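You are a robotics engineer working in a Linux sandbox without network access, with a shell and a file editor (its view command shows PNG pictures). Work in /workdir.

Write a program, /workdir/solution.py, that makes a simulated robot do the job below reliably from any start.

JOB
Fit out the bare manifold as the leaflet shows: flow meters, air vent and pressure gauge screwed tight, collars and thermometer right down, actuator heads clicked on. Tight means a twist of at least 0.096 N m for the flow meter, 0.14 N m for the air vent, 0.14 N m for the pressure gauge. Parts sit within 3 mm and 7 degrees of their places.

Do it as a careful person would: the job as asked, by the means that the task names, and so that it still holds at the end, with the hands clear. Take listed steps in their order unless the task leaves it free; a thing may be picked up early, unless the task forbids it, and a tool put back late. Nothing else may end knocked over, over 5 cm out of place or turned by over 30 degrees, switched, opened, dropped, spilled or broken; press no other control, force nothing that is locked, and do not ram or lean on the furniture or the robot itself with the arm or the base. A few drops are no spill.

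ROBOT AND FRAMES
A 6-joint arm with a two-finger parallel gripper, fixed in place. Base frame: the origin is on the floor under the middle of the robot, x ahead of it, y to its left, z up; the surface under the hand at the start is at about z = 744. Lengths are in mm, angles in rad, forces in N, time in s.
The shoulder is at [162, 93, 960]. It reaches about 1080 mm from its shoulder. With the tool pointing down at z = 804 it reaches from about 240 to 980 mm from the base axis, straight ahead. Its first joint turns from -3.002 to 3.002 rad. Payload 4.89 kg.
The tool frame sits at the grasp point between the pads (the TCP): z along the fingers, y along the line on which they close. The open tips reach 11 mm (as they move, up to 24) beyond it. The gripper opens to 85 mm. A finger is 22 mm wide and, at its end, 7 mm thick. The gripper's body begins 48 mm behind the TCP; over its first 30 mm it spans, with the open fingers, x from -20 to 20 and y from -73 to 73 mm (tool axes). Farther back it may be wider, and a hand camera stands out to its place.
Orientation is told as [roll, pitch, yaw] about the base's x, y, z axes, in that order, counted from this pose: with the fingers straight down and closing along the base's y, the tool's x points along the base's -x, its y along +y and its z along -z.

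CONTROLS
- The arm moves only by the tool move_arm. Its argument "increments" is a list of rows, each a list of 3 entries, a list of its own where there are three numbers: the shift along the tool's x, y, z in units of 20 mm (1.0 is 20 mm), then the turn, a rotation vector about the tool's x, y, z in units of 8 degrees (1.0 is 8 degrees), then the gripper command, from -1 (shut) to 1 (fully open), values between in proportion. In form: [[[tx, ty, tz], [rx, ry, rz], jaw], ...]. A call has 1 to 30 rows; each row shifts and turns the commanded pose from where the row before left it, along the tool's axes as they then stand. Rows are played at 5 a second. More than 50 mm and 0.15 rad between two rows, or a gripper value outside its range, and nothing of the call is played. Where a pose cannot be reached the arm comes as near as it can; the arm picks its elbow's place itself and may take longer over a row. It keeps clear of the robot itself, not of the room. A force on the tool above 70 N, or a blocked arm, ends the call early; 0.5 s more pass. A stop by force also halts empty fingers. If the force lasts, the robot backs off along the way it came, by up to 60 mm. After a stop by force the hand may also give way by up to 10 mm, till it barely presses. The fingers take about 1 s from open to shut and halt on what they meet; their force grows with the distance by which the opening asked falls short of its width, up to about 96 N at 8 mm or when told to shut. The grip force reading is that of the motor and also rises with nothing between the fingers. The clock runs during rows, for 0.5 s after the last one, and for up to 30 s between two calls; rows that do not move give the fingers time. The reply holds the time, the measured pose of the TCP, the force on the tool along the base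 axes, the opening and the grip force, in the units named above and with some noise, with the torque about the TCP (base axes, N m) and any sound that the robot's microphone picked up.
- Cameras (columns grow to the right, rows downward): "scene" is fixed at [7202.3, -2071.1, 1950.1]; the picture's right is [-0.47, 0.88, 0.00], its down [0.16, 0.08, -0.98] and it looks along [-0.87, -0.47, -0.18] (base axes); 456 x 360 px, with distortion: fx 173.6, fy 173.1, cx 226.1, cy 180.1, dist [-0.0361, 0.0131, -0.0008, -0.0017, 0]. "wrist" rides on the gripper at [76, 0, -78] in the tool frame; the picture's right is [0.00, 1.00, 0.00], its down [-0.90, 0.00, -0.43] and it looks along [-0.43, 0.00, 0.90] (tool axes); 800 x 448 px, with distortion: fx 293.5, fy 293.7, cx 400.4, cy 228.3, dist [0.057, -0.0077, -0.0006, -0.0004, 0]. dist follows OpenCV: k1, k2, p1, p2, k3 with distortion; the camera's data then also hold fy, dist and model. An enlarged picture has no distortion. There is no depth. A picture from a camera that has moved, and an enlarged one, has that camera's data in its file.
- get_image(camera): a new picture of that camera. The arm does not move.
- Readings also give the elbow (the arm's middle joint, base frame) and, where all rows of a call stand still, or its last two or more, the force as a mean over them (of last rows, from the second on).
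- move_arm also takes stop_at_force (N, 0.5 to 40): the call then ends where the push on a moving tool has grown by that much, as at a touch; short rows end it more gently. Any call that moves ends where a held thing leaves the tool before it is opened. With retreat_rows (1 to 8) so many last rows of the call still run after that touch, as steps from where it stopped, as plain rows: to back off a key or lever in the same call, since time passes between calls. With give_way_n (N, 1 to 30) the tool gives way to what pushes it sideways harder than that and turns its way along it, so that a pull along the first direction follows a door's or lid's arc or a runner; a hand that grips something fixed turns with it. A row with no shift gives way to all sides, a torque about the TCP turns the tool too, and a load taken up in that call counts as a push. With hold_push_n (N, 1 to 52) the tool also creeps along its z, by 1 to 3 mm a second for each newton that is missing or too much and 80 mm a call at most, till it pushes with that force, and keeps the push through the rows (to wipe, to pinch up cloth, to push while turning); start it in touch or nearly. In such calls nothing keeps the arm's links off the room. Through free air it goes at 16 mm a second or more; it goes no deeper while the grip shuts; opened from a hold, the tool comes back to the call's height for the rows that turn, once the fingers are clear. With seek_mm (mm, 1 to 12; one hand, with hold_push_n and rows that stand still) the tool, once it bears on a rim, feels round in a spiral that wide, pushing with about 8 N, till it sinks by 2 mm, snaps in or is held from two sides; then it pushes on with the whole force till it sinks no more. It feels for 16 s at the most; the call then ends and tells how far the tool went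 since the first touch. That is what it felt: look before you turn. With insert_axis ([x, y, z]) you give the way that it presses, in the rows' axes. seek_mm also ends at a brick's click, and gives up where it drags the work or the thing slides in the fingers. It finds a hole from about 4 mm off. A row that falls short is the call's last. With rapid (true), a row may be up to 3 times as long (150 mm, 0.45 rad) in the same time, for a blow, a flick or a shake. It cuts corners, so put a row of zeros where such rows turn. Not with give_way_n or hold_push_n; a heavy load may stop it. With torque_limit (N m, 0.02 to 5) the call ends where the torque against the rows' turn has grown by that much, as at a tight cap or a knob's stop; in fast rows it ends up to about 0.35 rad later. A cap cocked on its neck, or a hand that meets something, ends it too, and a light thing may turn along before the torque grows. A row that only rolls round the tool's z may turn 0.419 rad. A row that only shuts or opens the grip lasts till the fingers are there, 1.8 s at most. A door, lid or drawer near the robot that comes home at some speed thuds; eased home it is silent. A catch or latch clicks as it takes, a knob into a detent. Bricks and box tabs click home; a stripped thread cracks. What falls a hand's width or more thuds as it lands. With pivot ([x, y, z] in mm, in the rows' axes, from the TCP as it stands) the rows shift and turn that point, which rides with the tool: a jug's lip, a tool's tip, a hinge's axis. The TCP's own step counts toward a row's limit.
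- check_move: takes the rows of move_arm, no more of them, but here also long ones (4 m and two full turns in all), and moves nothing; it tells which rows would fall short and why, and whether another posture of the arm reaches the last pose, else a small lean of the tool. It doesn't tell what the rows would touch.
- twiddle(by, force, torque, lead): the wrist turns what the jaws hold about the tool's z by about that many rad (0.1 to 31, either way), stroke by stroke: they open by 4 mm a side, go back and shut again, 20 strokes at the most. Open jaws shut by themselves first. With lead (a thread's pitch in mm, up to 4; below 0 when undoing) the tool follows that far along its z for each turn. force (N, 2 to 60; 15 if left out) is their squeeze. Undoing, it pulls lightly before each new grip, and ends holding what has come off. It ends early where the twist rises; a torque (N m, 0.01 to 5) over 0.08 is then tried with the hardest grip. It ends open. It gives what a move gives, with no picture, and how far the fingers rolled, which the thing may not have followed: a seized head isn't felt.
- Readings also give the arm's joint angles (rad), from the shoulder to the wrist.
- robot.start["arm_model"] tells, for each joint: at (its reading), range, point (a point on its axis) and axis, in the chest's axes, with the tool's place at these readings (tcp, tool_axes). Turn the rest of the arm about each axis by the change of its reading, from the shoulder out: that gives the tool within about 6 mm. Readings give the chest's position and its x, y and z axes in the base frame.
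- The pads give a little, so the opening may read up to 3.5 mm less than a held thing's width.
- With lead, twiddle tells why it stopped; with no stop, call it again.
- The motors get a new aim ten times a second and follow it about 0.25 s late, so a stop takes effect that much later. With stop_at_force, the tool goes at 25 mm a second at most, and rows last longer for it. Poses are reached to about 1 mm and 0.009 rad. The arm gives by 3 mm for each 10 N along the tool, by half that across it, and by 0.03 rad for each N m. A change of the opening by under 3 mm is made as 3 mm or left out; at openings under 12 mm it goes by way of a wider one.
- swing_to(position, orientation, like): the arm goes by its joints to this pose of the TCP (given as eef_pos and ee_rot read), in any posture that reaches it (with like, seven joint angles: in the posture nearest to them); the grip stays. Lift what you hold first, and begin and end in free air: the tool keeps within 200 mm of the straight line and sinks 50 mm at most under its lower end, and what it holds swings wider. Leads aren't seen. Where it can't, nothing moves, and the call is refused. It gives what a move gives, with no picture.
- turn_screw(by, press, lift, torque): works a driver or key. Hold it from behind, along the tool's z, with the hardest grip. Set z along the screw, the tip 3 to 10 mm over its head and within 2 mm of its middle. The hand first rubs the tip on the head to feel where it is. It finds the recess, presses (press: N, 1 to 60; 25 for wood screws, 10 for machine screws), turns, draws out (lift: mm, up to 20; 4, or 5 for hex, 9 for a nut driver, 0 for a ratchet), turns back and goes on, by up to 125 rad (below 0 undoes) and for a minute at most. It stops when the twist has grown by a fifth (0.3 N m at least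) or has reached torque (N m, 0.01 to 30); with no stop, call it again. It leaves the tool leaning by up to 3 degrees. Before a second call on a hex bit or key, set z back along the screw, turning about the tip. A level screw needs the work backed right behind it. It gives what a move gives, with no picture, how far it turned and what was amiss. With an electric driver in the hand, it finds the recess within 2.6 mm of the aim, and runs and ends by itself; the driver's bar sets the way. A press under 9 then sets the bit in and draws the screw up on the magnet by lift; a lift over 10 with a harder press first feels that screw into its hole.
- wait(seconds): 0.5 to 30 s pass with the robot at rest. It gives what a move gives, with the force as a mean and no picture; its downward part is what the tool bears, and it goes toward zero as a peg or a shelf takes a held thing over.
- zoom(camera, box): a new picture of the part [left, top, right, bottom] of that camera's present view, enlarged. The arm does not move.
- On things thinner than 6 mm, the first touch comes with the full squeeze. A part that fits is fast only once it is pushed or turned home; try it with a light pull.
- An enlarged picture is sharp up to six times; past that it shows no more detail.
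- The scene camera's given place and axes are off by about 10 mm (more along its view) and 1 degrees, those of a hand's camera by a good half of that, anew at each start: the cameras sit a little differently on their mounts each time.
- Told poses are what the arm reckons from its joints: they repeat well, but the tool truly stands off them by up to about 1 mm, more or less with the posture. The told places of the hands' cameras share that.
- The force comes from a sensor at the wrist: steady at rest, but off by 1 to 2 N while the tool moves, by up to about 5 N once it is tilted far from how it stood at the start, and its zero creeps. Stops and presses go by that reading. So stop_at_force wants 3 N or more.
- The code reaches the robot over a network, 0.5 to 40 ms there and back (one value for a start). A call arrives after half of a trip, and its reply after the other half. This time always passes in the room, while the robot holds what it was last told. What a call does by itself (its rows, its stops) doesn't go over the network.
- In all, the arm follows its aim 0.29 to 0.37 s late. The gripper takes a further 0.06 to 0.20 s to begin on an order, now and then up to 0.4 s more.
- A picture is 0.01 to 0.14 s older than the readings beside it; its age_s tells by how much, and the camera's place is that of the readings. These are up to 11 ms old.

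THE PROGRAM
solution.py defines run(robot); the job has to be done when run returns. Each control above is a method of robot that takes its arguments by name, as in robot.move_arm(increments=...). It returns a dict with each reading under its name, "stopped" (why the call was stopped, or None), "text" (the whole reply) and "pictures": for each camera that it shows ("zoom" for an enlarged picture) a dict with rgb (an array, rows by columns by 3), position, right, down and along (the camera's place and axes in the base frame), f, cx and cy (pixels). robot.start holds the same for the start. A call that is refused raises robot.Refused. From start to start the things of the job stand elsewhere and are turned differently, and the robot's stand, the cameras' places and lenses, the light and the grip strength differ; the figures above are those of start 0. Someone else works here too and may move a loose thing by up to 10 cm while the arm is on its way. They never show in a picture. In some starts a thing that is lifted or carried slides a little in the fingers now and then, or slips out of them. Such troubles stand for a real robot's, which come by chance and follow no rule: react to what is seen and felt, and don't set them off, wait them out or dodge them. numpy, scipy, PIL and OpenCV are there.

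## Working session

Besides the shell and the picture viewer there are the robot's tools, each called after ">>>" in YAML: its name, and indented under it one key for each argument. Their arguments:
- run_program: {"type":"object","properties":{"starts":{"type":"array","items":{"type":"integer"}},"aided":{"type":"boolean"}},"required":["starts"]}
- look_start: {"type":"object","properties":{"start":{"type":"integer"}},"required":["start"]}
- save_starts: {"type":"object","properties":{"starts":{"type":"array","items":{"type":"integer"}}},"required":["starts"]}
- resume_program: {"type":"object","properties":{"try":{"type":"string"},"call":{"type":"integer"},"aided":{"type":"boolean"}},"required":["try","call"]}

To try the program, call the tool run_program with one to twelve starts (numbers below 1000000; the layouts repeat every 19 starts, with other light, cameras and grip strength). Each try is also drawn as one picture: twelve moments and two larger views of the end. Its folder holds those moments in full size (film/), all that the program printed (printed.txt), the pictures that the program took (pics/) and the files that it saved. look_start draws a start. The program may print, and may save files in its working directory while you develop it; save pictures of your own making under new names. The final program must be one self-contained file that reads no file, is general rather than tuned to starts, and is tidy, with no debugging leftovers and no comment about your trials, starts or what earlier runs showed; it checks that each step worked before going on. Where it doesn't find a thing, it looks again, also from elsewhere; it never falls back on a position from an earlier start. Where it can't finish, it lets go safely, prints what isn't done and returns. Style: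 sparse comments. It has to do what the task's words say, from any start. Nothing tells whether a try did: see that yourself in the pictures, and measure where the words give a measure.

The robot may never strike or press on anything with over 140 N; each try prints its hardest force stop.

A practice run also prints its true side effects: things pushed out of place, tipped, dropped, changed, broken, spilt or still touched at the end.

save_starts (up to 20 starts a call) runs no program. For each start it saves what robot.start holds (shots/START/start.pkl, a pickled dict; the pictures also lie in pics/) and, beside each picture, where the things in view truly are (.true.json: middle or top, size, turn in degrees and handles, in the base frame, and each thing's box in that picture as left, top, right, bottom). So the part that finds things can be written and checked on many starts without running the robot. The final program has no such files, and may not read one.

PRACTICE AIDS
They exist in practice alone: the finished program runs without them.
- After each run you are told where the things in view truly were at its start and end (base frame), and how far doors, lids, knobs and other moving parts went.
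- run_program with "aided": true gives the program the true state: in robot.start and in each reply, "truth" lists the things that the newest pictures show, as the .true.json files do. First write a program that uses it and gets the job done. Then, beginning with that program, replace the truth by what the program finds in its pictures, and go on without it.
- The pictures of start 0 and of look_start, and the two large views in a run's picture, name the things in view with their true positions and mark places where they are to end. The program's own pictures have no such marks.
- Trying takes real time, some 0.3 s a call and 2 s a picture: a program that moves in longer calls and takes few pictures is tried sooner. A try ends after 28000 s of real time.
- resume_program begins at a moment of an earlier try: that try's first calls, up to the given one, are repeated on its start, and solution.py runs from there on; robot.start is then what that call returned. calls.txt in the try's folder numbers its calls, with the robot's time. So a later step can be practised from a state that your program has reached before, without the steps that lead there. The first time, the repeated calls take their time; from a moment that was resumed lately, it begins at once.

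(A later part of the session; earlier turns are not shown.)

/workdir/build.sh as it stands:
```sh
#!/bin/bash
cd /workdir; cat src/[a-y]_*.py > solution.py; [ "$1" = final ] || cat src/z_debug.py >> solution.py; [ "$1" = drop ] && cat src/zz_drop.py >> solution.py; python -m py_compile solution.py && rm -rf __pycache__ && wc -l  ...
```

View /workdir/runs/031_start125/film.png

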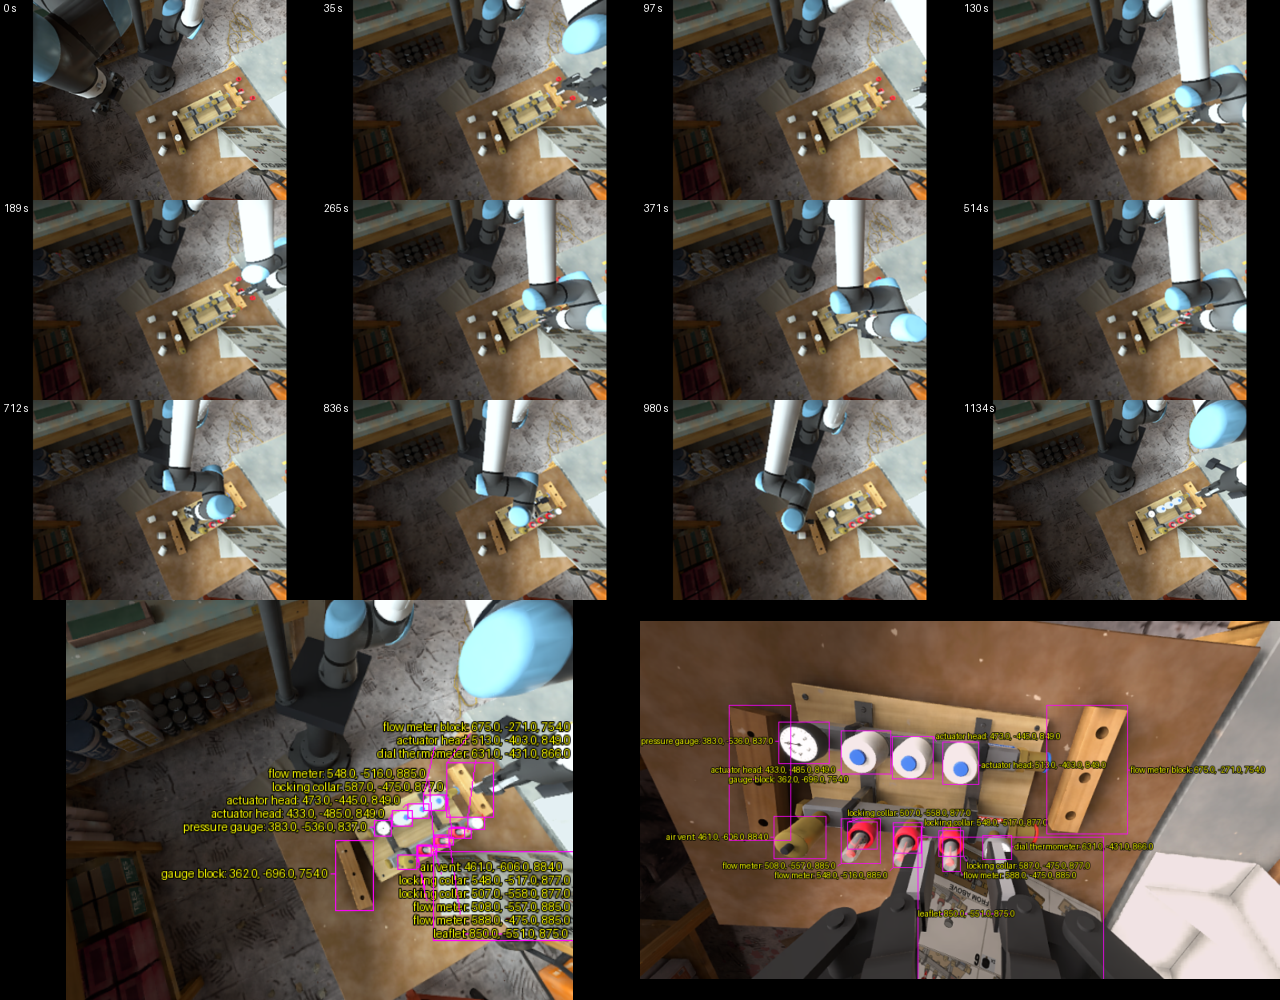

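View /workdir/runs/031_start116/film.png

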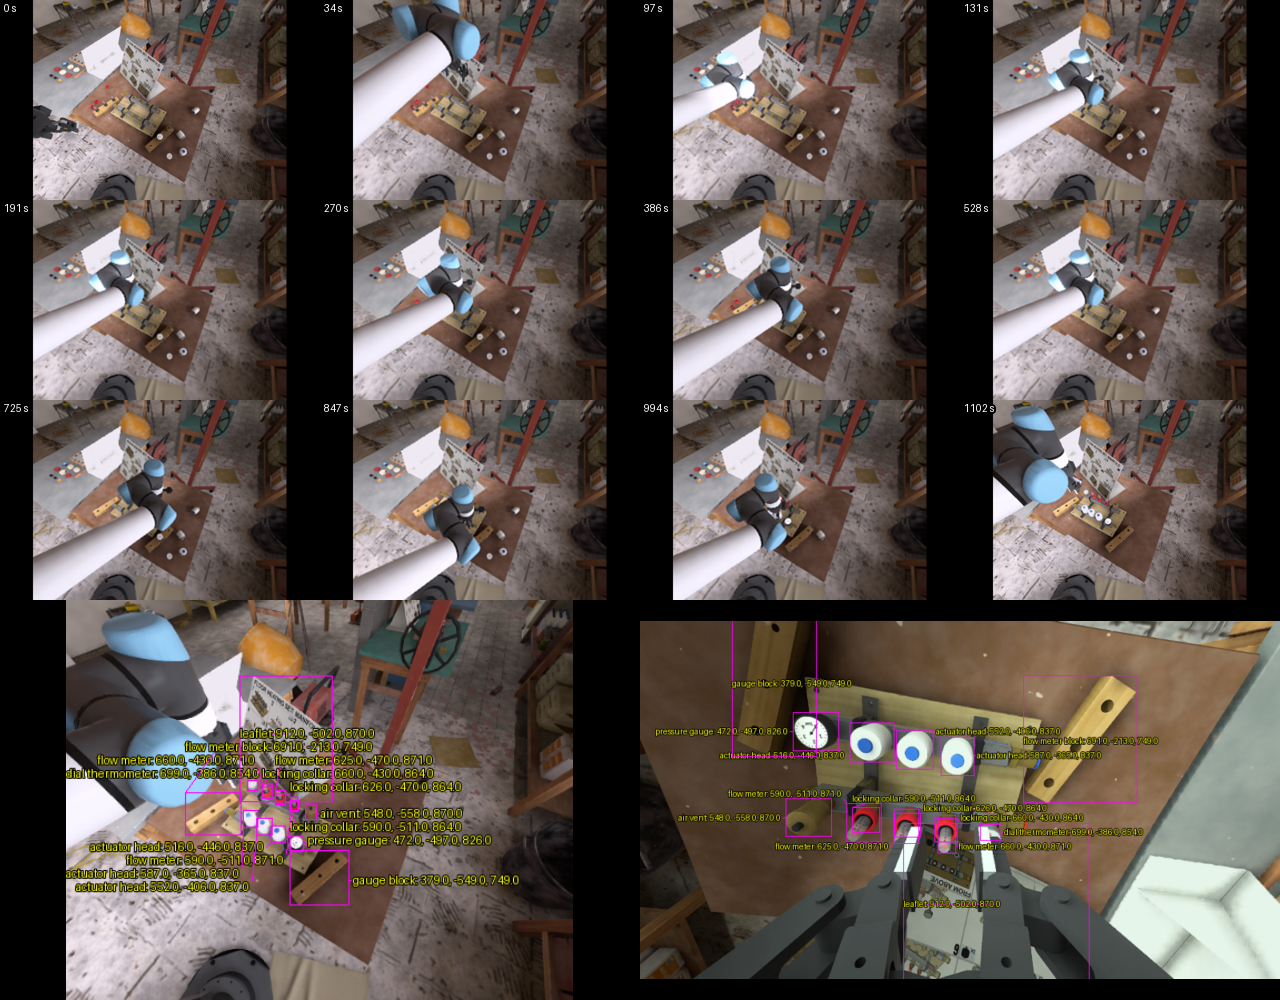

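```bash
cd /workdir && ls runs/031_start122 && sed -n 100,116p runs/031_start122/calls.txt | cut -c1-260; grep -c . runs/031_start122/calls.txt; cut -d' ' -f3- runs/031_start116/calls.txt | sed -E 's/[-0-9.]+//g' | sort | uniq -c | sort -rn | head -20 | cut -c1-200
```

```text
calls.txt
film
film.png
pics
printed.txt
solution.py
100 154.4 s move_arm
101 155.5 s wait
102 155.5 s zoom
103 155.5 s check_move
104 159.2 s move_arm
105 160.3 s wait
106 160.3 s zoom
107 160.3 s check_move
108 163.2 s move_arm
109 164.2 s wait
110 164.3 s zoom
111 167.4 s check_move
112 169.7 s move_arm
113 170.8 s wait
114 170.8 s zoom
115 174.7 s move_arm
116 176.4 s move_arm
583
    442 s move_arm
     90 s check_move
     89 s wait
     69 s zoom
     19 s get_image
```

```bash
cd /workdir && ls runs/031_start116/pics | head -8; python - <<'E'
import glob
for d in sorted(glob.glob('runs/031_*')):
    C=[l.split() for l in open(d+'/calls.txt') if l.strip()]
    g=[int(c[0]) for c in C if c[3]=='get_image']
    cl=[]
    for n in g:
        if cl and n-cl[-1][-1]<14: cl[-1].append(n)
        else: cl.append([n])
    print(d[5:],len(C),'zooms',sum(c[3]=='zoom' for c in C),[(c[0],len(c)) for c in cl])
    s=''
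    run=0
    for c in C:
        k=c[3]
        if k=='move_arm': run+=1
        elif k in('zoom','get_image'):
            s+=('' if run<=1 else ' %d '%run)+k[0]; run=0
    print('    ',s)
E
```

```text
000_scene.json
000_scene.png
000_wrist.json
000_wrist.png
004_wrist.json
004_wrist.png
009_wrist.json
009_wrist.png
031_start114 681 zooms 70 [(4, 13), (274, 5)]
     ggggggggzgzgzgggzzz 4 z 23 zzzz 4 z 50 zzzz 4 z 53 zzzz 7 gggggzzz 4 z 7 zzzz 4 zz 7 zzzz 4 z 9 zzzz 4 z 24 zzzz 5 z 27 zzzz 5 z 11 zzzz 5 z 10 z 14 zzzz 5 z 11 z 10 zzzz 5 z 11 z 13 z
031_start115 621 zooms 68 [(4, 13), (353, 5)]
     ggggggggzgzgzgggzzz 4 z 21 zzzz 4 z 54 zzzz 4 z 52 zzzz 4 z 13 zzzz 4 z 11 zzzzzz 8 gggggzzz 4 z 8 zzzz 4 z 22 zzzz 4 z 23 zzzz 4 z 7 zzz 2 z 5 z 10 zzzz 4 z 7 zzzz 5 z 8 z
031_start116 709 zooms 69 [(4, 14), (350, 5)]
     gggggggggzgzgzgggzzz 4 z 37 zzzz 4 z 65 zzzz 4 z 67 zzzz 4 z 8 zzzz 6 gggggzzz 4 z 7 zzzz 4 z 10 zzzz 5 z 29 zzzz 4 z 31 zzzz 4 z 6 zzzz 4 z 12 z 10 zzzz 4 z 11 z 13 zzzz 5 z 12 z 10 z
031_start117 631 zooms 64 [(4, 14)]
     gggggggggzgzgzgggzzz 4 z 36 zzzz 4 z 70 zzzz 5 z 61 zzzz 5 z 10 zzzz 4 z 8 zzzz 4 z 8 zzzz 4 z 34 zzzz 5 z 35 zzzz 4 zz 7 zzzz 5 z 8 z 2 zzz 4 z 7 zzzz 4 z 10 z
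031_start118 629 zooms 69 [(4, 14)]
     gggggggggzgzgzgggzzz 5 z 29 zzzz 4 z 54 zzzz 4 z 54 zzzz 4 z 8 zzzz 4 z 15 zzzz 4 zz 11 zzzzzz 5 z 27 zzzz 5 z 30 zzzz 3 zzz 4 z 7 zzzz 5 z 11 z 2 zzz 4 z 10 zzzz 5 z 11 z
031_start119 669 zooms 72 [(4, 14), (317, 5)]
     gggggggggzgzgzgggzzz 4 z 25 zzzz 4 z 56 zzzz 4 z 53 zzzz 4 z 10 zzzz 6 gggggzzz 4 z 8 zzzz 4 z 8 zzzz 4 z 26 zzzz 5 z 24 zzzz 4 z 7 zzzz 4 z 9 zzzz 5 zz 13 z 16 zzzz 8 zzz 4 zz 12 z
031_start120 576 zooms 63 [(4, 13)]
     ggggggggzgzgzgggzzz 4 z 30 zzzz 4 z 53 zzzz 5 z 53 zzzz 4 z 8 zzzz 4 z 8 zzzz 4 z 10 zzzz 4 z 30 zzzz 5 z 29 zzzz 4 z 7 zzzz 5 z 7 z 2 zzz 4 z 7 zzzz 4 z 6 z
031_start121 616 zooms 64 [(4, 13)]
     ggggggggzgzgzgggzzz 4 z 27 zzzz 4 z 58 zzzz 4 z 58 zzzz 4 z 8 zzzz 4 z 8 zzzz 4 z 11 zzzz 5 z 30 zzzz 4 z 30 zzzz 4 z 7 zzzz 5 z 13 z 14 zzzz 4 z 11 zzzz 4 z 11 z
031_start122 583 zooms 63 [(4, 13)]
     ggggggggzgzgzgggzzz 4 z 22 zzzz 4 z 55 zzzz 4 z 47 zzzz 4 z 15 zzzz 4 z 10 zzzz 4 z 11 zzzz 4 z 26 zzzz 5 z 28 zzzz 4 z 5 zzzz 4 z 12 zzzz 4 z 9 zzzz 5 z 9 z
031_start123 770 zooms 79 [(4, 13), (600, 5), (642, 5), (684, 5), (724, 5)]
     ggggggggzgzgzgggzzz 4 z 28 zzzz 4 z 54 zzzz 4 z 59 zzzz 4 z 8 zzzz 4 z 10 zzzz 4 z 10 zzzz 4 z 28 zzzz 5 z 28 zzzz 4 z 7 zzzz 8 zz 2 z 5 z 6 zzzz 5 zz 7 zzzz 8 gggggzzz 8 gggggzzz 8 gggggzzz 7 gggggzzz 4 z 6 z
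031_start124 667 zooms 70 [(4, 13)]
     ggggggggzgzgzgggzzz 4 z 36 zzzz 4 z 67 zzzz 4 z 68 zzzz 4 z 9 zzzz 4 z 8 zzzz 4 zz 11 zzzz 4 z 29 zzzz 5 z 35 zzzz 4 z 9 zzzz 8 zzz 9 zzz 4 z 7 zzzz 5 z 7 zzzz 4 z 8 z
031_start125 760 zooms 77 [(4, 14), (618, 5)]
     gggggggggzgzgzgggzzz 5 z 30 zzzz 4 z 68 zzzz 4 z 59 zzz 2 z 5 z 8 zzzz 4 z 11 zzzz 4 z 11 zzzz 4 z 32 zzzz 5 z 33 zzzz 4 z 7 zzzz 4 zz 13 z 14 zzzzzz 4 zz 2 gggggzzz 8 zzz 5 z 11 z 11 zzzz 5 z 13 z 14 z
```

```bash
cd /workdir && python - <<'E'
import glob,cv2,numpy as np,os
def sheet(d,a,b,out,cols=6):
    fs=[f for f in sorted(glob.glob(d+'/pics/*.png')) if a<=int(os.path.basename(f)[:3])<=b]
    ims=[]
    for f in fs:
        im=cv2.resize(cv2.imread(f),(320,180),interpolation=cv2.INTER_AREA); cv2.putText(im,os.path.basename(f)[:5],(3,14),0,.5,(0,255,255),1); ims.append(im)
    while len(ims)%cols: ims.append(0*ims[0])
    cv2.imwrite(out,np.vstack([np.hstack(ims[i:i+cols]) for i in range(0,len(ims),cols)])); print(len(fs))
sheet('runs/031_start123',575,770,'/tmp/s123.png')
E
ls runs/031_start123/pics | wc -l; ls runs/031_start123/pics | tail -5; sed -n 580,645p runs/031_start123/calls.txt | tr '\n' ';'
```

```text
35
228
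807_zoom.png
814_zoom.json
814_zoom.png
823_zoom.json
823_zoom.png
580 901.7 s move_arm;581 902.8 s wait;582 902.8 s zoom;583 904.5 s check_move;584 909.5 s move_arm;585 910.5 s wait;586 910.5 s zoom;587 914.3 s move_arm;588 916.5 s move_arm;589 918.4 s move_arm;590 918.5 s check_move;591 920.1 s move_arm;592 921.1 s wait;593 922.4 s move_arm;594 922.5 s check_move;595 924.8 s move_arm;596 926.9 s move_arm;597 926.9 s check_move;598 929.9 s move_arm;599 930.9 s wait;600 930.9 s get_image;601 931.0 s check_move;602 933.9 s move_arm;603 934.9 s wait;604 934.9 s get_image;605 935.0 s check_move;606 937.9 s move_arm;607 938.9 s wait;608 939.0 s get_image;609 939.0 s check_move;610 941.7 s move_arm;611 942.7 s wait;612 942.8 s get_image;613 942.8 s check_move;614 944.3 s move_arm;615 945.4 s wait;616 945.4 s get_image;617 949.4 s check_move;618 951.5 s move_arm;619 952.6 s wait;620 952.6 s zoom;621 952.6 s check_move;622 955.6 s move_arm;623 956.6 s wait;624 956.6 s zoom;625 958.4 s check_move;626 960.7 s move_arm;627 961.7 s wait;628 961.7 s zoom;629 965.5 s move_arm;630 967.0 s move_arm;631 968.7 s move_arm;632 968.8 s check_move;633 970.2 s move_arm;634 971.3 s wait;635 973.1 s move_arm;636 973.1 s check_move;637 975.4 s move_arm;638 977.4 s move_arm;639 977.4 s check_move;640 982.1 s move_arm;641 983.1 s wait;642 983.2 s get_image;643 983.2 s check_move;644 986.1 s move_arm;645 987.1 s wait;
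```

```bash
cd /workdir && cat > dev/sheet.py <<'E'
import glob,cv2,numpy as np,os,sys
def sheet(d,a,b,out,cols=4,only='zoom',w=400):
    fs=[f for f in sorted(glob.glob(d+'/pics/*'+only+'.png'))][a:b]
    ims=[]
    for f in fs:
        im=cv2.resize(cv2.imread(f),(w,int(w*.56)),interpolation=cv2.INTER_AREA); cv2.putText(im,os.path.basename(f)[:5],(3,14),0,.5,(0,255,255),1); ims.append(im)
    while len(ims)%cols: ims.append(0*ims[0])
    cv2.imwrite(out,np.vstack([np.hstack(ims[i:i+cols]) for i in range(0,len(ims),cols)])); print(len(fs))
if __name__=='__main__': sheet(sys.argv[1],int(sys.argv[2]),int(sys.argv[3]) or None,sys.argv[4],int(sys.argv[5]))
E
python dev/sheet.py runs/031_start123 -17 0 /tmp/s123.png 3
```

```text
17
```

View /tmp/s123.png

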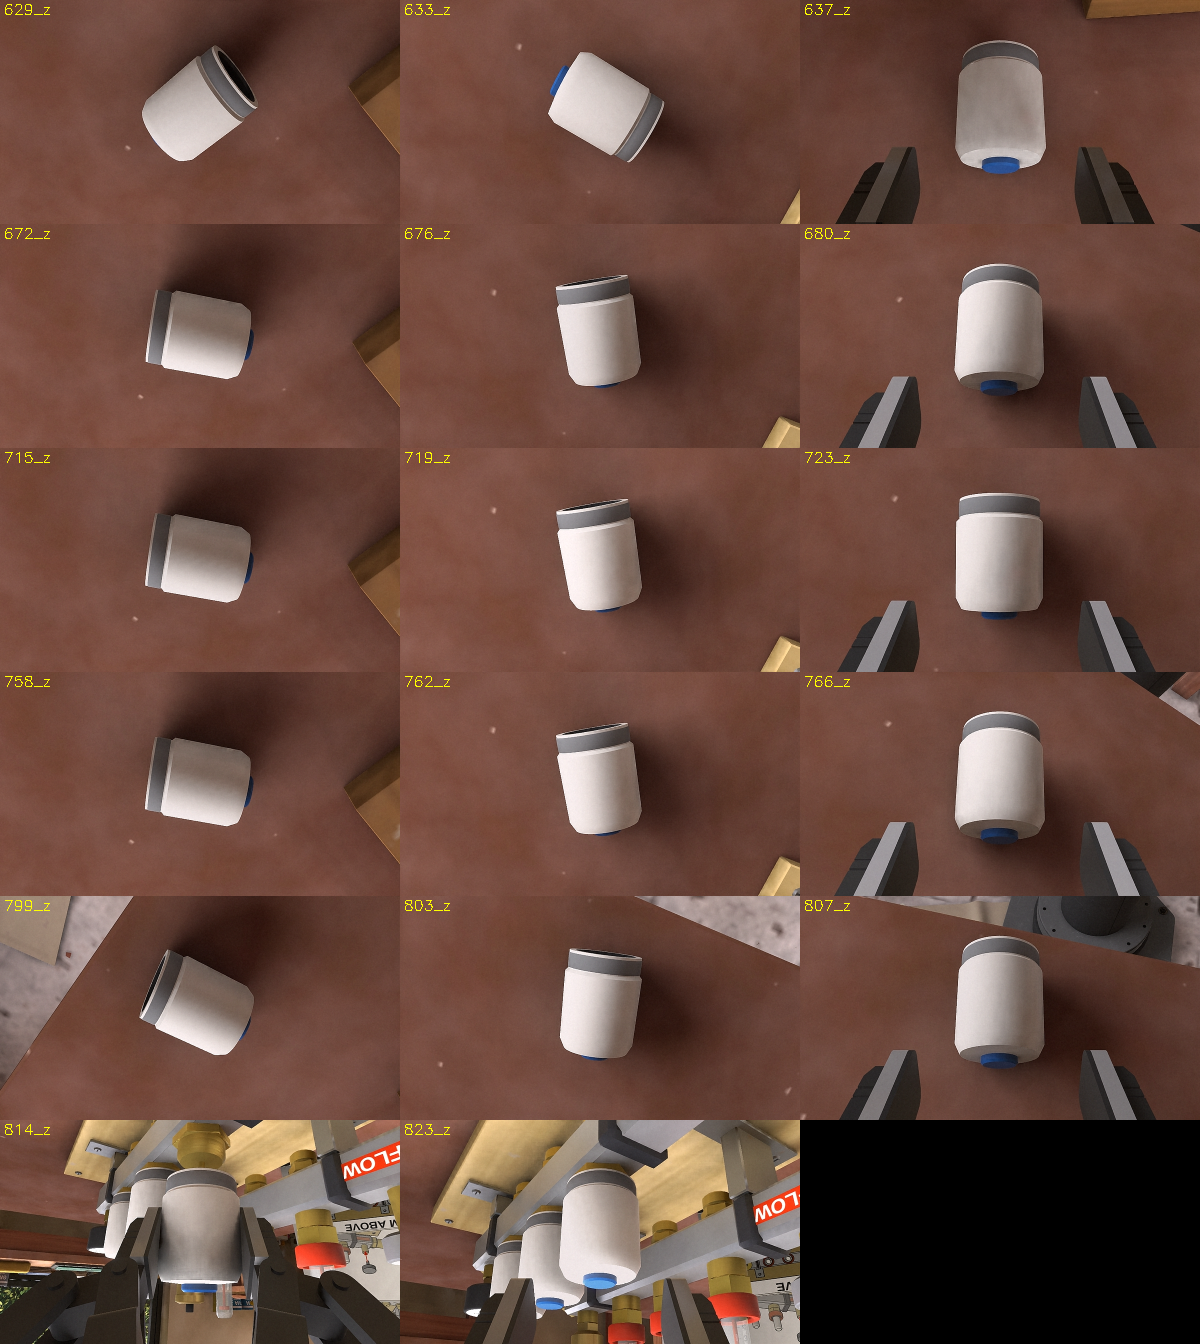

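```bash
cd /workdir && cp solution.py /workdir/dev/final_031.py && ./build.sh
```

```text
1746 solution.py
```

>>> run_program:
  starts: [123,122,125,116]
  aided: true

```text
start 123: the program ran to its end; ended at 1176 s after 727 calls; force stops 0; side effects: none; picture: runs/032_start123/film.png
truly, at the start (base frame, mm): locking collar middle [872.0, -287.0, 756.0], turned -124.0 degrees; locking collar middle [953.0, -234.0, 756.0], turned -129.0 degrees; dial thermometer middle [390.0, -386.0, 767.0], turned 144.0 degrees; flow meter middle [748.0, -141.0, 802.0], turned -157.0 degrees; actuator head middle [263.0, -589.0, 769.0], turned -140.0 degrees; actuator head middle [358.0, -649.0, 769.0], turned 43.0 degrees; flow meter middle [798.0, -258.0, 802.0], turned -157.0 degrees; actuator head middle [482.0, -800.0, 769.0], turned -161.0 degrees; air vent middle [545.0, -664.0, 801.0], turned -143.0 degrees; pressure gauge middle [503.0, -609.0, 787.0], turned -143.0 degrees; gauge block middle [503.0, -609.0, 763.0], turned -53.0 degrees
truly, at the end (base frame, mm): locking collar middle [657.0, -440.0, 874.0], turned 162.0 degrees; locking collar middle [619.0, -476.0, 874.0], turned -173.0 degrees; locking collar middle [695.0, -406.0, 874.0], turned -160.0 degrees; dial thermometer middle [736.0, -368.0, 865.0], turned -166.0 degrees; flow meter middle [657.0, -441.0, 881.0], turned 19.0 degrees; actuator head middle [557.0, -408.0, 849.0], turned -167.0 degrees; flow meter middle [695.0, -406.0, 881.0], turned 44.0 degrees; actuator head middle [593.0, -372.0, 849.0], turned 128.0 degrees; flow meter middle [620.0, -476.0, 881.0], turned -96.0 degrees; actuator head middle [631.0, -337.0, 848.0], turned 149.0 degrees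; air vent middle [575.0, -518.0, 880.0], turned 72.0 degrees; pressure gauge middle [509.0, -452.0, 838.0], turned 70.0 degrees; flow meter block middle [773.0, -200.0, 763.0], turned -67.0 degrees; leaflet middle [899.0, -548.0, 873.0], turned -165.0 degrees
212 enter the part does not go in
578 lay_down stopped in row 4: the held thing left the to
The manifold is fitted out.
fitted 12 cpu 87 MB 271

start 122: the program ran to its end; ended at 891 s after 588 calls; force stops 0; side effects: none; picture: runs/032_start122/film.png
truly, at the start (base frame, mm): locking collar middle [650.0, -44.0, 745.0], turned -126.0 degrees; locking collar middle [704.0, -99.0, 745.0], turned -110.0 degrees; locking collar middle [694.0, -171.0, 745.0], turned -118.0 degrees; dial thermometer middle [211.0, -457.0, 757.0], turned 104.0 degrees; flow meter middle [534.0, -152.0, 793.0], turned -118.0 degrees; actuator head middle [170.0, -580.0, 758.0], turned 47.0 degrees; flow meter middle [592.0, -182.0, 793.0], turned -118.0 degrees; actuator head middle [212.0, -651.0, 758.0], turned -151.0 degrees; flow meter middle [650.0, -213.0, 793.0], turned -118.0 degrees; actuator head middle [270.0, -716.0, 758.0], turned 15.0 degrees; air vent middle [420.0, -667.0, 792.0], turned -137.0 degrees; pressure gauge middle [371.0, -614.0, 777.0], turned -137.0 degrees; flow meter block middle [592.0, -182.0, 753.0], turned -28.0 degrees; leaflet middle [814.0, -426.0, 876.0], turned -156.0 degrees
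truly, at the end (base frame, mm): locking collar middle [542.0, -365.0, 867.0], turned 173.0 degrees; locking collar middle [509.0, -406.0, 867.0], turned -174.0 degrees; locking collar middle [474.0, -448.0, 867.0], turned 137.0 degrees; dial thermometer middle [580.0, -321.0, 857.0], turned 125.0 degrees; flow meter middle [474.0, -447.0, 874.0], turned 23.0 degrees; actuator head middle [468.0, -303.0, 841.0], turned 57.0 degrees; flow meter middle [543.0, -365.0, 874.0], turned -156.0 degrees; actuator head middle [400.0, -385.0, 841.0], turned -149.0 degrees; flow meter middle [508.0, -406.0, 874.0], turned -160.0 degrees; actuator head middle [434.0, -344.0, 841.0], turned -129.0 degrees; air vent middle [434.0, -495.0, 873.0], turned -150.0 degrees; pressure gauge middle [357.0, -436.0, 830.0], turned -154.0 degrees; flow meter block middle [592.0, -182.0, 753.0], turned -28.0 degrees; leaflet middle [814.0, -426.0, 876.0], turned -156.0 degrees
The manifold is fitted out.
fitted 12 cpu 78 MB 263

start 125: the program ran to its end; ended at 1108 s after 736 calls; force stops 0; side effects: none; picture: runs/032_start125/film.png
truly, at the start (base frame, mm): locking collar middle [687.0, -125.0, 746.0], turned -95.0 degrees; locking collar middle [722.0, -215.0, 746.0], turned -124.0 degrees; locking collar middle [817.0, -239.0, 746.0], turned -116.0 degrees; dial thermometer middle [298.0, -555.0, 758.0], turned 143.0 degrees; flow meter middle [625.0, -220.0, 797.0], turned -134.0 degrees; actuator head middle [166.0, -647.0, 760.0], turned -52.0 degrees; flow meter middle [676.0, -270.0, 797.0], turned -134.0 degrees; actuator head middle [266.0, -723.0, 760.0], turned -71.0 degrees; flow meter middle [727.0, -319.0, 797.0], turned -134.0 degrees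; actuator head middle [305.0, -810.0, 760.0], turned 166.0 degrees; air vent middle [411.0, -756.0, 796.0], turned -141.0 degrees; pressure gauge middle [362.0, -696.0, 780.0], turned -141.0 degrees
truly, at the end (base frame, mm): locking collar middle [548.0, -517.0, 877.0], turned -155.0 degrees; locking collar middle [507.0, -558.0, 877.0], turned 160.0 degrees; locking collar middle [587.0, -476.0, 877.0], turned -170.0 degrees; dial thermometer middle [631.0, -430.0, 866.0], turned -159.0 degrees; flow meter middle [508.0, -557.0, 885.0], turned 146.0 degrees; actuator head middle [473.0, -444.0, 849.0], turned -134.0 degrees; flow meter middle [548.0, -516.0, 885.0], turned -18.0 degrees; actuator head middle [513.0, -403.0, 849.0], turned 52.0 degrees; flow meter middle [588.0, -475.0, 885.0], turned -14.0 degrees; actuator head middle [433.0, -485.0, 849.0], turned 173.0 degrees; air vent middle [461.0, -606.0, 884.0], turned 3.0 degrees; pressure gauge middle [383.0, -536.0, 837.0], turned 0.0 degrees; flow meter block middle [676.0, -270.0, 754.0], turned -44.0 degrees; leaflet middle [850.0, -551.0, 875.0], turned -158.0 degrees; gauge block middle [362.0, -696.0, 754.0], turned -51.0 degrees
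325 pick the part has left the fingers
The manifold is fitted out.
fitted 12 cpu 83 MB 274

start 116: the program ran to its end; ended at 1214 s after 829 calls; force stops 0; side effects: mf head0 on the floor; picture: runs/032_start116/film.png
truly, at the start (base frame, mm): locking collar middle [759.0, -128.0, 741.0], turned -36.0 degrees; locking collar middle [715.0, -100.0, 741.0], turned -102.0 degrees; locking collar middle [896.0, -206.0, 741.0], turned 156.0 degrees; dial thermometer middle [265.0, -579.0, 753.0], turned -30.0 degrees; flow meter middle [658.0, -156.0, 789.0], turned -150.0 degrees; actuator head middle [271.0, -664.0, 761.0], turned -141.0 degrees; flow meter middle [691.0, -213.0, 789.0], turned -150.0 degrees; actuator head middle [369.0, -685.0, 754.0], turned -73.0 degrees; flow meter middle [724.0, -271.0, 789.0], turned -150.0 degrees; actuator head middle [513.0, -848.0, 754.0], turned 20.0 degrees; air vent middle [413.0, -613.0, 788.0], turned -152.0 degrees; pressure gauge middle [379.0, -549.0, 774.0], turned -152.0 degrees; flow meter block middle [691.0, -213.0, 749.0], turned -60.0 degrees
truly, at the end (base frame, mm): locking collar middle [590.0, -511.0, 864.0], turned -97.0 degrees; locking collar middle [625.0, -471.0, 864.0], turned -161.0 degrees; locking collar middle [661.0, -430.0, 864.0], turned 106.0 degrees; dial thermometer middle [699.0, -385.0, 854.0], turned -24.0 degrees; flow meter middle [590.0, -511.0, 871.0], turned -154.0 degrees; actuator head middle [101.0, -320.0, 14.0], turned 7.0 degrees; flow meter middle [625.0, -470.0, 871.0], turned -145.0 degrees; actuator head middle [516.0, -446.0, 837.0], turned -146.0 degrees; flow meter middle [660.0, -430.0, 871.0], turned -130.0 degrees; actuator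 head middle [552.0, -406.0, 837.0], turned -126.0 degrees; air vent middle [548.0, -558.0, 870.0], turned -117.0 degrees; pressure gauge middle [472.0, -497.0, 826.0], turned -121.0 degrees; flow meter block middle [691.0, -213.0, 749.0], turned -60.0 degrees; leaflet middle [912.0, -502.0, 870.0], turned -152.0 degrees
583 bring stopped in row 5: the held thing left the to
827 fit_part the part is nowhere to be seen
Stopped: the part is nowhere to be seen
Not done: actuator head
fitted 11 cpu 118 MB 269
```

```bash
cd /workdir && ./lg 032_start116 566 612 'pic' | head -60; echo; echo ==== 123; ./lg 032_start123 560 727 'pic' | head -150
```

```text
 566 897.9 < seen_over 0.76
 566 897.9 > fit_part [actuator head 8]
 568 897.9 mv 11 [272.1, -663.7, 918.4] q6 0.44 F [0.1 0.5 0.2] Tz 0.01 gap 26.6 0
 572 901.8 mv 11 [300.5, -685.5, 915.7] q6 -0.75 F [0. 0.2 -1. ] Tz 0.0 gap 26.6 0
 574 905.7 < inspect [<head [270.3 -663.8 760.3] lean 0 az -129 s0.67 err [-0.7 0.2 -0.7] tilt 0> [V68 V69]]
 576 905.7 mv 8 [269.7, -663.7, 831.3] q6 -0.01 F [0.8 0. -0.2] Tz 0.02 gap 55.9 0
 579 911.4 mv 15 stop_a=7 [269.7, -663.7, 777.0] q6 -0.01 F [0.5 0.1 -0.5] Tz 0.01 gap 55.9 0
 580 915.1 mv 1 [269.7, -663.7, 777.1] q6 -0.01 F [0.7 0.1 0. ] Tz 0.01 gap 39.6 30
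 581 917.3 mv 5 [270.0, -663.3, 816.4] q6 -0.01 F [0.2 0.5 -1.1] Tz -0.01 gap 39.6 30
 581 919.0 > bring 
 583 919.0 mv 20 [270.2, -663.3, 923.1] q6 -0.01 F [0.3 0. -0.6] Tz -0.01 gap 11.8 1 SIR 5: the held thing left the tool
 583 920.4 !! bring SIR 5: the held thing left the tool; the commanded pose is now the measured one
 583 920.4 > recover 
 585 921.4 mv 1 [270.2, -663.5, 923.0] q6 -0.01 F [0.4 -0.1 -0.8] Tz -0.02 gap 8.1 0
 587 923.2 mv 8 [270.3, -663.2, 988.3] q6 -0.01 F [0.3 -0.5 -1. ] Tz 0.0 gap 8.1 0
 587 925.5 > search [actuator head [270.2 -663.5 923. ]]
 588 925.5 mv 1 [270.3, -663.2, 988.2] q6 -0.01 F [0.4 -0.1 -0.7] Tz 0.0 gap 85.1 0
 590 927.4 mv 8 [305.4, -625.9, 1011.5] q6 0.97 F [-0.1 0. -0.4] Tz 0.01 gap 85.1 0
 594 930.6 mv 10 [284.4, -706.3, 1041.5] q6 -0.17 F [0.1 0.9 -1.2] Tz 0.0 gap 85.1 0
 598 934.4 mv 10 [219.7, -651.9, 1011.5] q6 -1.39 F [0.9 0. 0.2] Tz 0.01 gap 85.1 0
 602 938.1 mv 10 [254.8, -614.0, 1011.3] q6 -0.22 F [-0.1 0. 0. ] Tz 0.01 gap 85.1 0
 606 941.8 mv 6 [215.5, -487.6, 948.3] q6 -0.30 F [-0.3 -0.3 1.9] Tz 0.06 gap 85.1 0
 608 944.7 <head [369. -685.4 754.3] lean 89 az 24 s0.56 err [-0. -0.4 0.3] tilt 90>
 608 944.7 <head [276.5 -414.6 754.3] lean 91 az 137 s0.22 err [5.5 249.4 -6.7] tilt 0>
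 608 944.7 <head [369. -685.4 754.3] lean 89 az 24 s0.56 err [-0. -0.4 0.3] tilt 90>
 608 944.7 <head [276.5 -414.6 754.3] lean 91 az 137 s0.22 err [5.5 249.4 -6.7] tilt 0>
 610 944.7 mv 7 [277.2, -413.1, 912.6] q6 0.35 F [-0.1 -0.2 -0.1] Tz 0.01 gap 85.1 0

==== 123
 561 935.4 < seen_over -0.01
 561 935.4 > fit_part [actuator head 7]
 563 935.4 mv 19 [483.0, -798.6, 927.1] q6 0.48 F [-0.4 1.2 -0.1] Tz 0.01 gap 39.6 0
 567 941.1 mv 11 [485.9, -801.4, 926.7] q6 -0.78 F [-0.5 1. 0.1] Tz -0.02 gap 39.6 0
 569 945.1 < inspect [<head [481.6 -799.7 767.9] lean 90 az -67 s0.62 err [-0.4 0.3 -1.1] tilt 90> [V69 V70]]
 571 945.1 mv 7 [481.9, -800.1, 830.7] q6 -0.06 F [-0.6 0.4 -0.4] Tz 0.04 gap 54.7 0
 574 949.2 mv 15 stop_a=7 [481.8, -799.8, 775.8] q6 -0.06 F [-0.3 -0.2 -0.8] Tz 0.02 gap 54.7 0
 575 953.0 mv 1 [481.8, -799.8, 775.9] q6 -0.06 F [0. -0.2 -0.4] Tz 0.03 gap 38.0 34
 576 955.2 mv 6 [482.0, -800.0, 816.2] q6 -0.06 F [0. 0.1 -2.2] Tz 0.0 gap 38.0 34
 576 957.1 > bring 
 576 957.1 > lay_down 
 578 957.1 mv 19 [467.4, -773.9, 888.6] q6 -0.07 F [0.3 0.5 -0.5] Tz 0.01 gap 0.0 17 SIR 4: the held thing left the tool
 578 958.7 !! lay_down SIR 4: the held thing left the tool; the commanded pose is now the measured one
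 578 958.7 > recover 
 580 959.7 mv 1 [467.6, -773.9, 888.6] q6 -0.07 F [0.3 -0.1 -0.4] Tz 0.0 gap 8.1 0
 582 961.0 mv 8 [467.2, -773.4, 953.3] q6 -0.07 F [-0.4 0.4 -0.9] Tz 0.01 gap 8.1 0
 582 963.4 > search [actuator head [467.6 -773.9 888.6]]
 583 963.4 mv 1 [467.2, -773.4, 953.3] q6 -0.07 F [-0.3 0.7 -0.6] Tz 0.0 gap 84.9 0
 585 965.3 mv 9 [496.4, -730.8, 1026.9] q6 0.98 F [-0.5 0.5 -0.7] Tz 0.02 gap 85.1 0
 589 968.8 mv 10 [452.5, -743.6, 1088.1] q6 -0.16 F [0.1 0.8 -0.5] Tz -0.01 gap 85.1 0
 593 972.7 mv 10 [415.7, -770.9, 1026.9] q6 -1.31 F [0.5 0.5 -0.3] Tz 0.0 gap 85.1 0
 597 976.5 mv 10 [443.6, -727.5, 1026.2] q6 -0.17 F [-0.6 0.1 -0.1] Tz 0.01 gap 85.1 0
 601 980.3 mv 6 [382.7, -610.7, 963.0] q6 -0.19 F [-0.2 2.7 0. ] Tz -0.17 gap 84.9 0
 603 983.3 <head [263. -589.3 768.2] lean 90 az -47 s0.54 err [0. -0.3 -0.8] tilt 90>
 603 983.3 <head [357.2 -648.4 769.3] lean 87 az 137 s0.62 err [-0.8 0.6 0.3] tilt 90>
 603 983.3 <head [435.2 -761.5 768.6] lean 91 az -52 s0.61 err [0.2 0.5 0.6] tilt 92>
 603 983.3 <head [263. -589.3 768.2] lean 90 az -47 s0.54 err [0. -0.3 -0.8] tilt 90>
 603 983.3 <head [357.2 -648.4 769.3] lean 87 az 137 s0.62 err [-0.8 0.6 0.3] tilt 90>
 603 983.3 <head [435.2 -761.5 768.6] lean 91 az -52 s0.61 err [0.2 0.5 0.6] tilt 92>
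 605 983.3 mv 8 [436.1, -760.6, 927.3] q6 0.47 F [0. 1.1 -1.4] Tz 0.0 gap 85.1 0
 609 991.0 mv 11 [468.8, -778.3, 922.4] q6 -0.73 F [-0.1 -0.3 -1. ] Tz 0.02 gap 85.1 0
 611 995.2 < inspect [<head [435.1 -761.6 767.6] lean 92 az -52 s0.63 err [0.1 0.4 -0.4] tilt 92> [V77 V78]]
 613 995.2 mv 5 [436.4, -763.3, 838.2] q6 -0.36 F [-0.1 -0.3 -0.4] Tz 0.02 gap 54.1 0
 616 998.8 mv 15 stop_a=7 [435.8, -762.1, 784.2] q6 -0.37 F [0.1 -0.1 -0.7] Tz 0.03 gap 54.1 0
 617 1002.6 mv 1 [435.8, -762.1, 784.4] q6 -0.36 F [0.5 0.3 -0.2] Tz 0.04 gap 38.0 34
 618 1004.6 mv 6 [435.9, -762.7, 824.4] q6 -0.36 F [-0.3 0.3 -2.4] Tz 0.02 gap 38.0 34
 618 1006.5 > bring 
 618 1006.5 > lay_down 
 620 1006.5 mv 21 [347.6, -541.3, 839.2] q6 1.27 F [0. 0. -2.1] Tz 0.03 gap 38.0 34
 621 1011.6 mv 30 stop_a=4 [347.4, -541.3, 784.5] q6 1.27 F [0.1 -0.2 -0.5] Tz 0.03 gap 38.0 34 SIR 30: FORCE
 622 1018.2 mv 1 [347.4, -541.3, 784.5] q6 1.27 F [-0.3 -0.1 -0.6] Tz 0.03 gap 49.9 0
 624 1019.5 mv 8 [347.3, -541.3, 849.6] q6 1.27 F [-0.8 0.1 -1.2] Tz 0.01 gap 49.9 0
 626 1021.8 mv 8 [357.9, -647.3, 927.3] q6 0.45 F [-0.1 1. -1.3] Tz -0.01 gap 49.9 0
 630 1025.2 mv 11 [389.7, -666.6, 923.7] q6 -0.75 F [-0.5 0.4 -1.4] Tz 0.03 gap 49.9 0
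 632 1029.3 < inspect [<head [357.3 -648.7 768.3] lean 90 az 137 s0.63 err [-0.7 0.3 -0.7] tilt 90> [V80 V81]]
 634 1029.3 mv 30 [320.3, -614.4, 819.0] q6 2.49 F [-0.8 2.5 1. ] Tz -0.18 gap 54.7 0
 635 1037.7 mv 1 [320.5, -614.3, 818.8] q6 2.49 F [-0.7 2.6 1.1] Tz -0.21 gap 54.7 0
 638 1039.7 mv 15 stop_a=7 [348.5, -640.4, 780.3] q6 2.54 F [-0.8 3. 0.4] Tz -0.24 gap 54.7 0
 639 1043.5 mv 1 [348.5, -640.4, 780.3] q6 2.54 F [-0.6 2.7 0.2] Tz -0.23 gap 38.4 35
 640 1045.5 mv 5 [348.6, -640.4, 820.3] q6 2.54 F [-1.2 3.1 -1.2] Tz -0.22 gap 38.4 35
 640 1047.2 > bring 
 642 1047.2 mv 30 [559.9, -393.2, 939.1] q6 0.28 F [-1. 2.8 -1. ] Tz -0.19 gap 38.4 35
 643 1054.0 mv 7 [586.0, -364.0, 882.9] q6 0.01 F [-0.7 2.3 -0.4] Tz -0.17 gap 38.4 35
 645 1057.2 < find_in_hand <head [593.2 -372.3 869.9] lean 1 az 138 s0.69 err [-0.8 -0.3 -0.1] tilt 2>
 645 1057.2 > enter 
 646 1057.2 mv 15 stop_a=5 [585.5, -363.4, 866.7] q6 0.01 F [-0.4 -0.4 -2.5] Tz -0.19 gap 38.0 35 SIR 12: FORCE
 646 1060.7 > push_home 
 647 1060.7 mv 3 [585.6, -363.5, 866.7] q6 0.01 F [-2.1 2.8 4.4] Tz -0.18 gap 38.0 35
 648 1062.0 mv 3 [585.5, -363.8, 863.9] q6 0.01 F [-3.5 5.5 9.3] Tz -0.21 gap 38.0 35
 649 1063.3 mv 3 [585.7, -364.1, 861.7] q6 0.01 F [-6.2 4.1 13.7] Tz -0.16 gap 38.0 35 heard: snap
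 650 1064.6 mv 3 [585.5, -364.0, 861.6] q6 0.01 F [1.3 -2.1 6.6] Tz -0.19 gap 38.0 34
 651 1065.9 mv 2 [585.5, -364.0, 861.6] q6 0.01 F [1.1 -2. 6.4] Tz -0.19 gap 38.0 35
 652 1067.0 mv 1 [585.5, -364.0, 861.7] q6 0.01 F [0. 0.2 4. ] Tz -0.18 gap 45.3 0
 654 1069.3 mv 8 [554.0, -330.5, 906.7] q6 0.01 F [0.6 -0.3 3.1] Tz -0.2 gap 45.3 0
 654 1071.6 < finish True
 656 1072.6 < seen_over 0.82
 656 1072.6 > fit_part [actuator head 8]
 658 1072.6 mv 11 [264.6, -588.8, 927.9] q6 0.42 F [0.8 -1.8 2.6] Tz 0.01 gap 45.3 0
 662 1076.7 mv 11 [294.7, -611.1, 922.8] q6 -0.77 F [0. -2.3 2.4] Tz 0.02 gap 45.3 0
 664 1080.8 < inspect [<head [262.8 -589.3 767.8] lean 89 az -46 s0.66 err [-0.2 -0.3 -1.2] tilt 90> [V85 V86]]
 666 1080.8 mv 8 [299.1, -626.5, 812.4] q6 -0.33 F [-0.4 -4.7 1.9] Tz -0.23 gap 54.5 0
 669 1086.0 mv 15 stop_a=7 [270.0, -597.3, 776.8] q6 -0.34 F [0.1 -5.3 2.4] Tz -0.22 gap 54.5 0
 670 1089.7 mv 1 [270.0, -597.4, 776.9] q6 -0.34 F [0. -5.8 2.2] Tz -0.26 gap 38.4 35
 671 1092.0 mv 6 [269.9, -597.1, 816.6] q6 -0.34 F [-0.4 -5.3 0.6] Tz -0.28 gap 38.4 34
 671 1093.9 > bring 
 673 1093.9 mv 30 [547.9, -409.1, 910.1] q6 -1.24 F [1. -1.4 3.4] Tz -0.09 gap 38.4 34
 674 1100.7 mv 2 [548.1, -409.0, 881.0] q6 -1.24 F [0.5 -1.5 4. ] Tz -0.09 gap 38.4 34
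 676 1102.8 < find_in_hand <head [557. -407.8 870.6] lean 3 az 9 s0.73 err [-1. 0.2 0.6] tilt 4>
 676 1102.8 > enter 
 677 1102.8 mv 15 stop_a=5 [547.7, -409.2, 863.3] q6 -1.24 F [-0.7 -0.2 -0.9] Tz -0.08 gap 38.4 34 SIR 13: FORCE
 677 1106.3 > push_home 
 678 1106.3 mv 3 [547.8, -409.1, 863.3] q6 -1.24 F [-2.2 0.5 6.2] Tz -0.12 gap 38.4 33
 679 1107.6 mv 3 [548.1, -408.9, 860.8] q6 -1.24 F [-4.9 -0.1 8.9] Tz -0.1 gap 38.4 34
 680 1108.9 mv 3 [547.6, -408.9, 860.1] q6 -1.24 F [-5.5 2.3 17. ] Tz -0.12 gap 38.4 35 heard: snap
 681 1110.2 mv 3 [547.5, -408.9, 860.1] q6 -1.25 F [1.7 -0.6 7.9] Tz -0.1 gap 38.4 34
 682 1111.6 mv 2 [547.5, -408.8, 860.1] q6 -1.24 F [2. -0.8 5.1] Tz -0.15 gap 38.4 34
 683 1112.7 mv 1 [547.5, -408.9, 860.1] q6 -1.24 F [0.8 0.9 2.4] Tz -0.14 gap 45.3 0
 685 1114.4 mv 8 [506.6, -414.6, 908.1] q6 -1.34 F [0.1 0.5 1.9] Tz -0.12 gap 45.3 0
 685 1116.8 < finish True
 687 1117.8 < seen_over 2.60
 689 1117.8 mv 15 [555.4, -406.7, 1006.1] q6 0.43 F [0. 0.4 -0.7] Tz 0.0 gap 45.3 0
 693 1122.7 mv 11 [592.8, -409.6, 1001.5] q6 -0.77 F [0. -0.4 -0.2] Tz 0.03 gap 45.3 0
 695 1126.7 < seen_over 3.61
 695 1126.7 > fit_part [actuator head 6]
 697 1126.7 mv 14 [348.7, -540.3, 926.2] q6 0.41 F [0.8 -0.1 -0.5] Tz -0.01 gap 45.3 0
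 701 1131.4 mv 11 [381.5, -557.2, 921.9] q6 -0.78 F [0. -0.3 -0.4] Tz 0.03 gap 45.3 0
 703 1135.4 < inspect [<head [347.3 -541. 767.6] lean 92 az -147 s0.76 err [0.3 -0. -0.4] tilt 92> [V92 V93]]
 705 1135.4 mv 21 [303.0, -571.3, 809.8] q6 0.68 F [0.7 -1. 2.7] Tz 0.07 gap 54.5 0
 708 1143.4 mv 15 stop_a=7 [339.0, -547.4, 776.0] q6 0.73 F [0.2 -1. 2.5] Tz 0.04 gap 54.5 0
 709 1147.2 mv 1 [338.9, -547.5, 776.1] q6 0.72 F [0.2 -1.4 2.9] Tz 0.04 gap 38.4 35
 710 1148.5 mv 6 [339.0, -547.3, 816.5] q6 0.73 F [0.1 -0.2 0.8] Tz -0.06 gap 38.4 35
 710 1150.5 > bring 
 712 1150.5 mv 26 [633.3, -329.4, 880.5] q6 1.23 F [0.6 1.7 -2. ] Tz 0.0 gap 38.4 35
 714 1157.5 < find_in_hand <head [631.4 -336.8 870.1] lean 2 az -114 s0.58 err [0.4 0.2 0.1] tilt 1>
 714 1157.5 > enter 
 715 1157.5 mv 15 stop_a=5 [633.0, -329.4, 863.4] q6 1.23 F [-0.5 -0.3 -2.4] Tz 0.08 gap 38.4 35 SIR 13: FORCE
 715 1160.9 > push_home 
 716 1160.9 mv 3 [633.1, -329.5, 863.4] q6 1.23 F [-3.2 3.2 7.2] Tz 0.07 gap 38.4 35
 717 1162.2 mv 3 [632.9, -329.5, 860.2] q6 1.23 F [-1.5 4.8 9.6] Tz 0.07 gap 38.4 35
 718 1163.5 mv 3 [633.2, -329.5, 859.1] q6 1.23 F [1. 5.6 13.5] Tz 0.06 gap 38.4 35 heard: snap
 719 1164.9 mv 3 [633.2, -329.5, 859.1] q6 1.23 F [1.6 2. 7.2] Tz 0.12 gap 38.4 35
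 720 1166.2 mv 2 [633.2, -329.4, 859.1] q6 1.23 F [1.7 -1.9 5.6] Tz 0.07 gap 38.4 35
 721 1167.3 mv 1 [633.2, -329.4, 859.1] q6 1.23 F [-0.5 0.1 3.8] Tz 0.1 gap 45.3 0
 723 1168.8 mv 8 [642.0, -287.6, 907.2] q6 1.31 F [-0.4 -0.8 3. ] Tz 0.06 gap 45.3 0
 723 1171.2 < finish True
 725 1172.2 < seen_over 0.77
 725 1172.2 > withdraw 
 727 1172.2 mv 15 [642.2, -288.3, 1068.9] q6 -0.25 F [0.8 -2.3 4.1] Tz 0.02 gap 45.3 0
```

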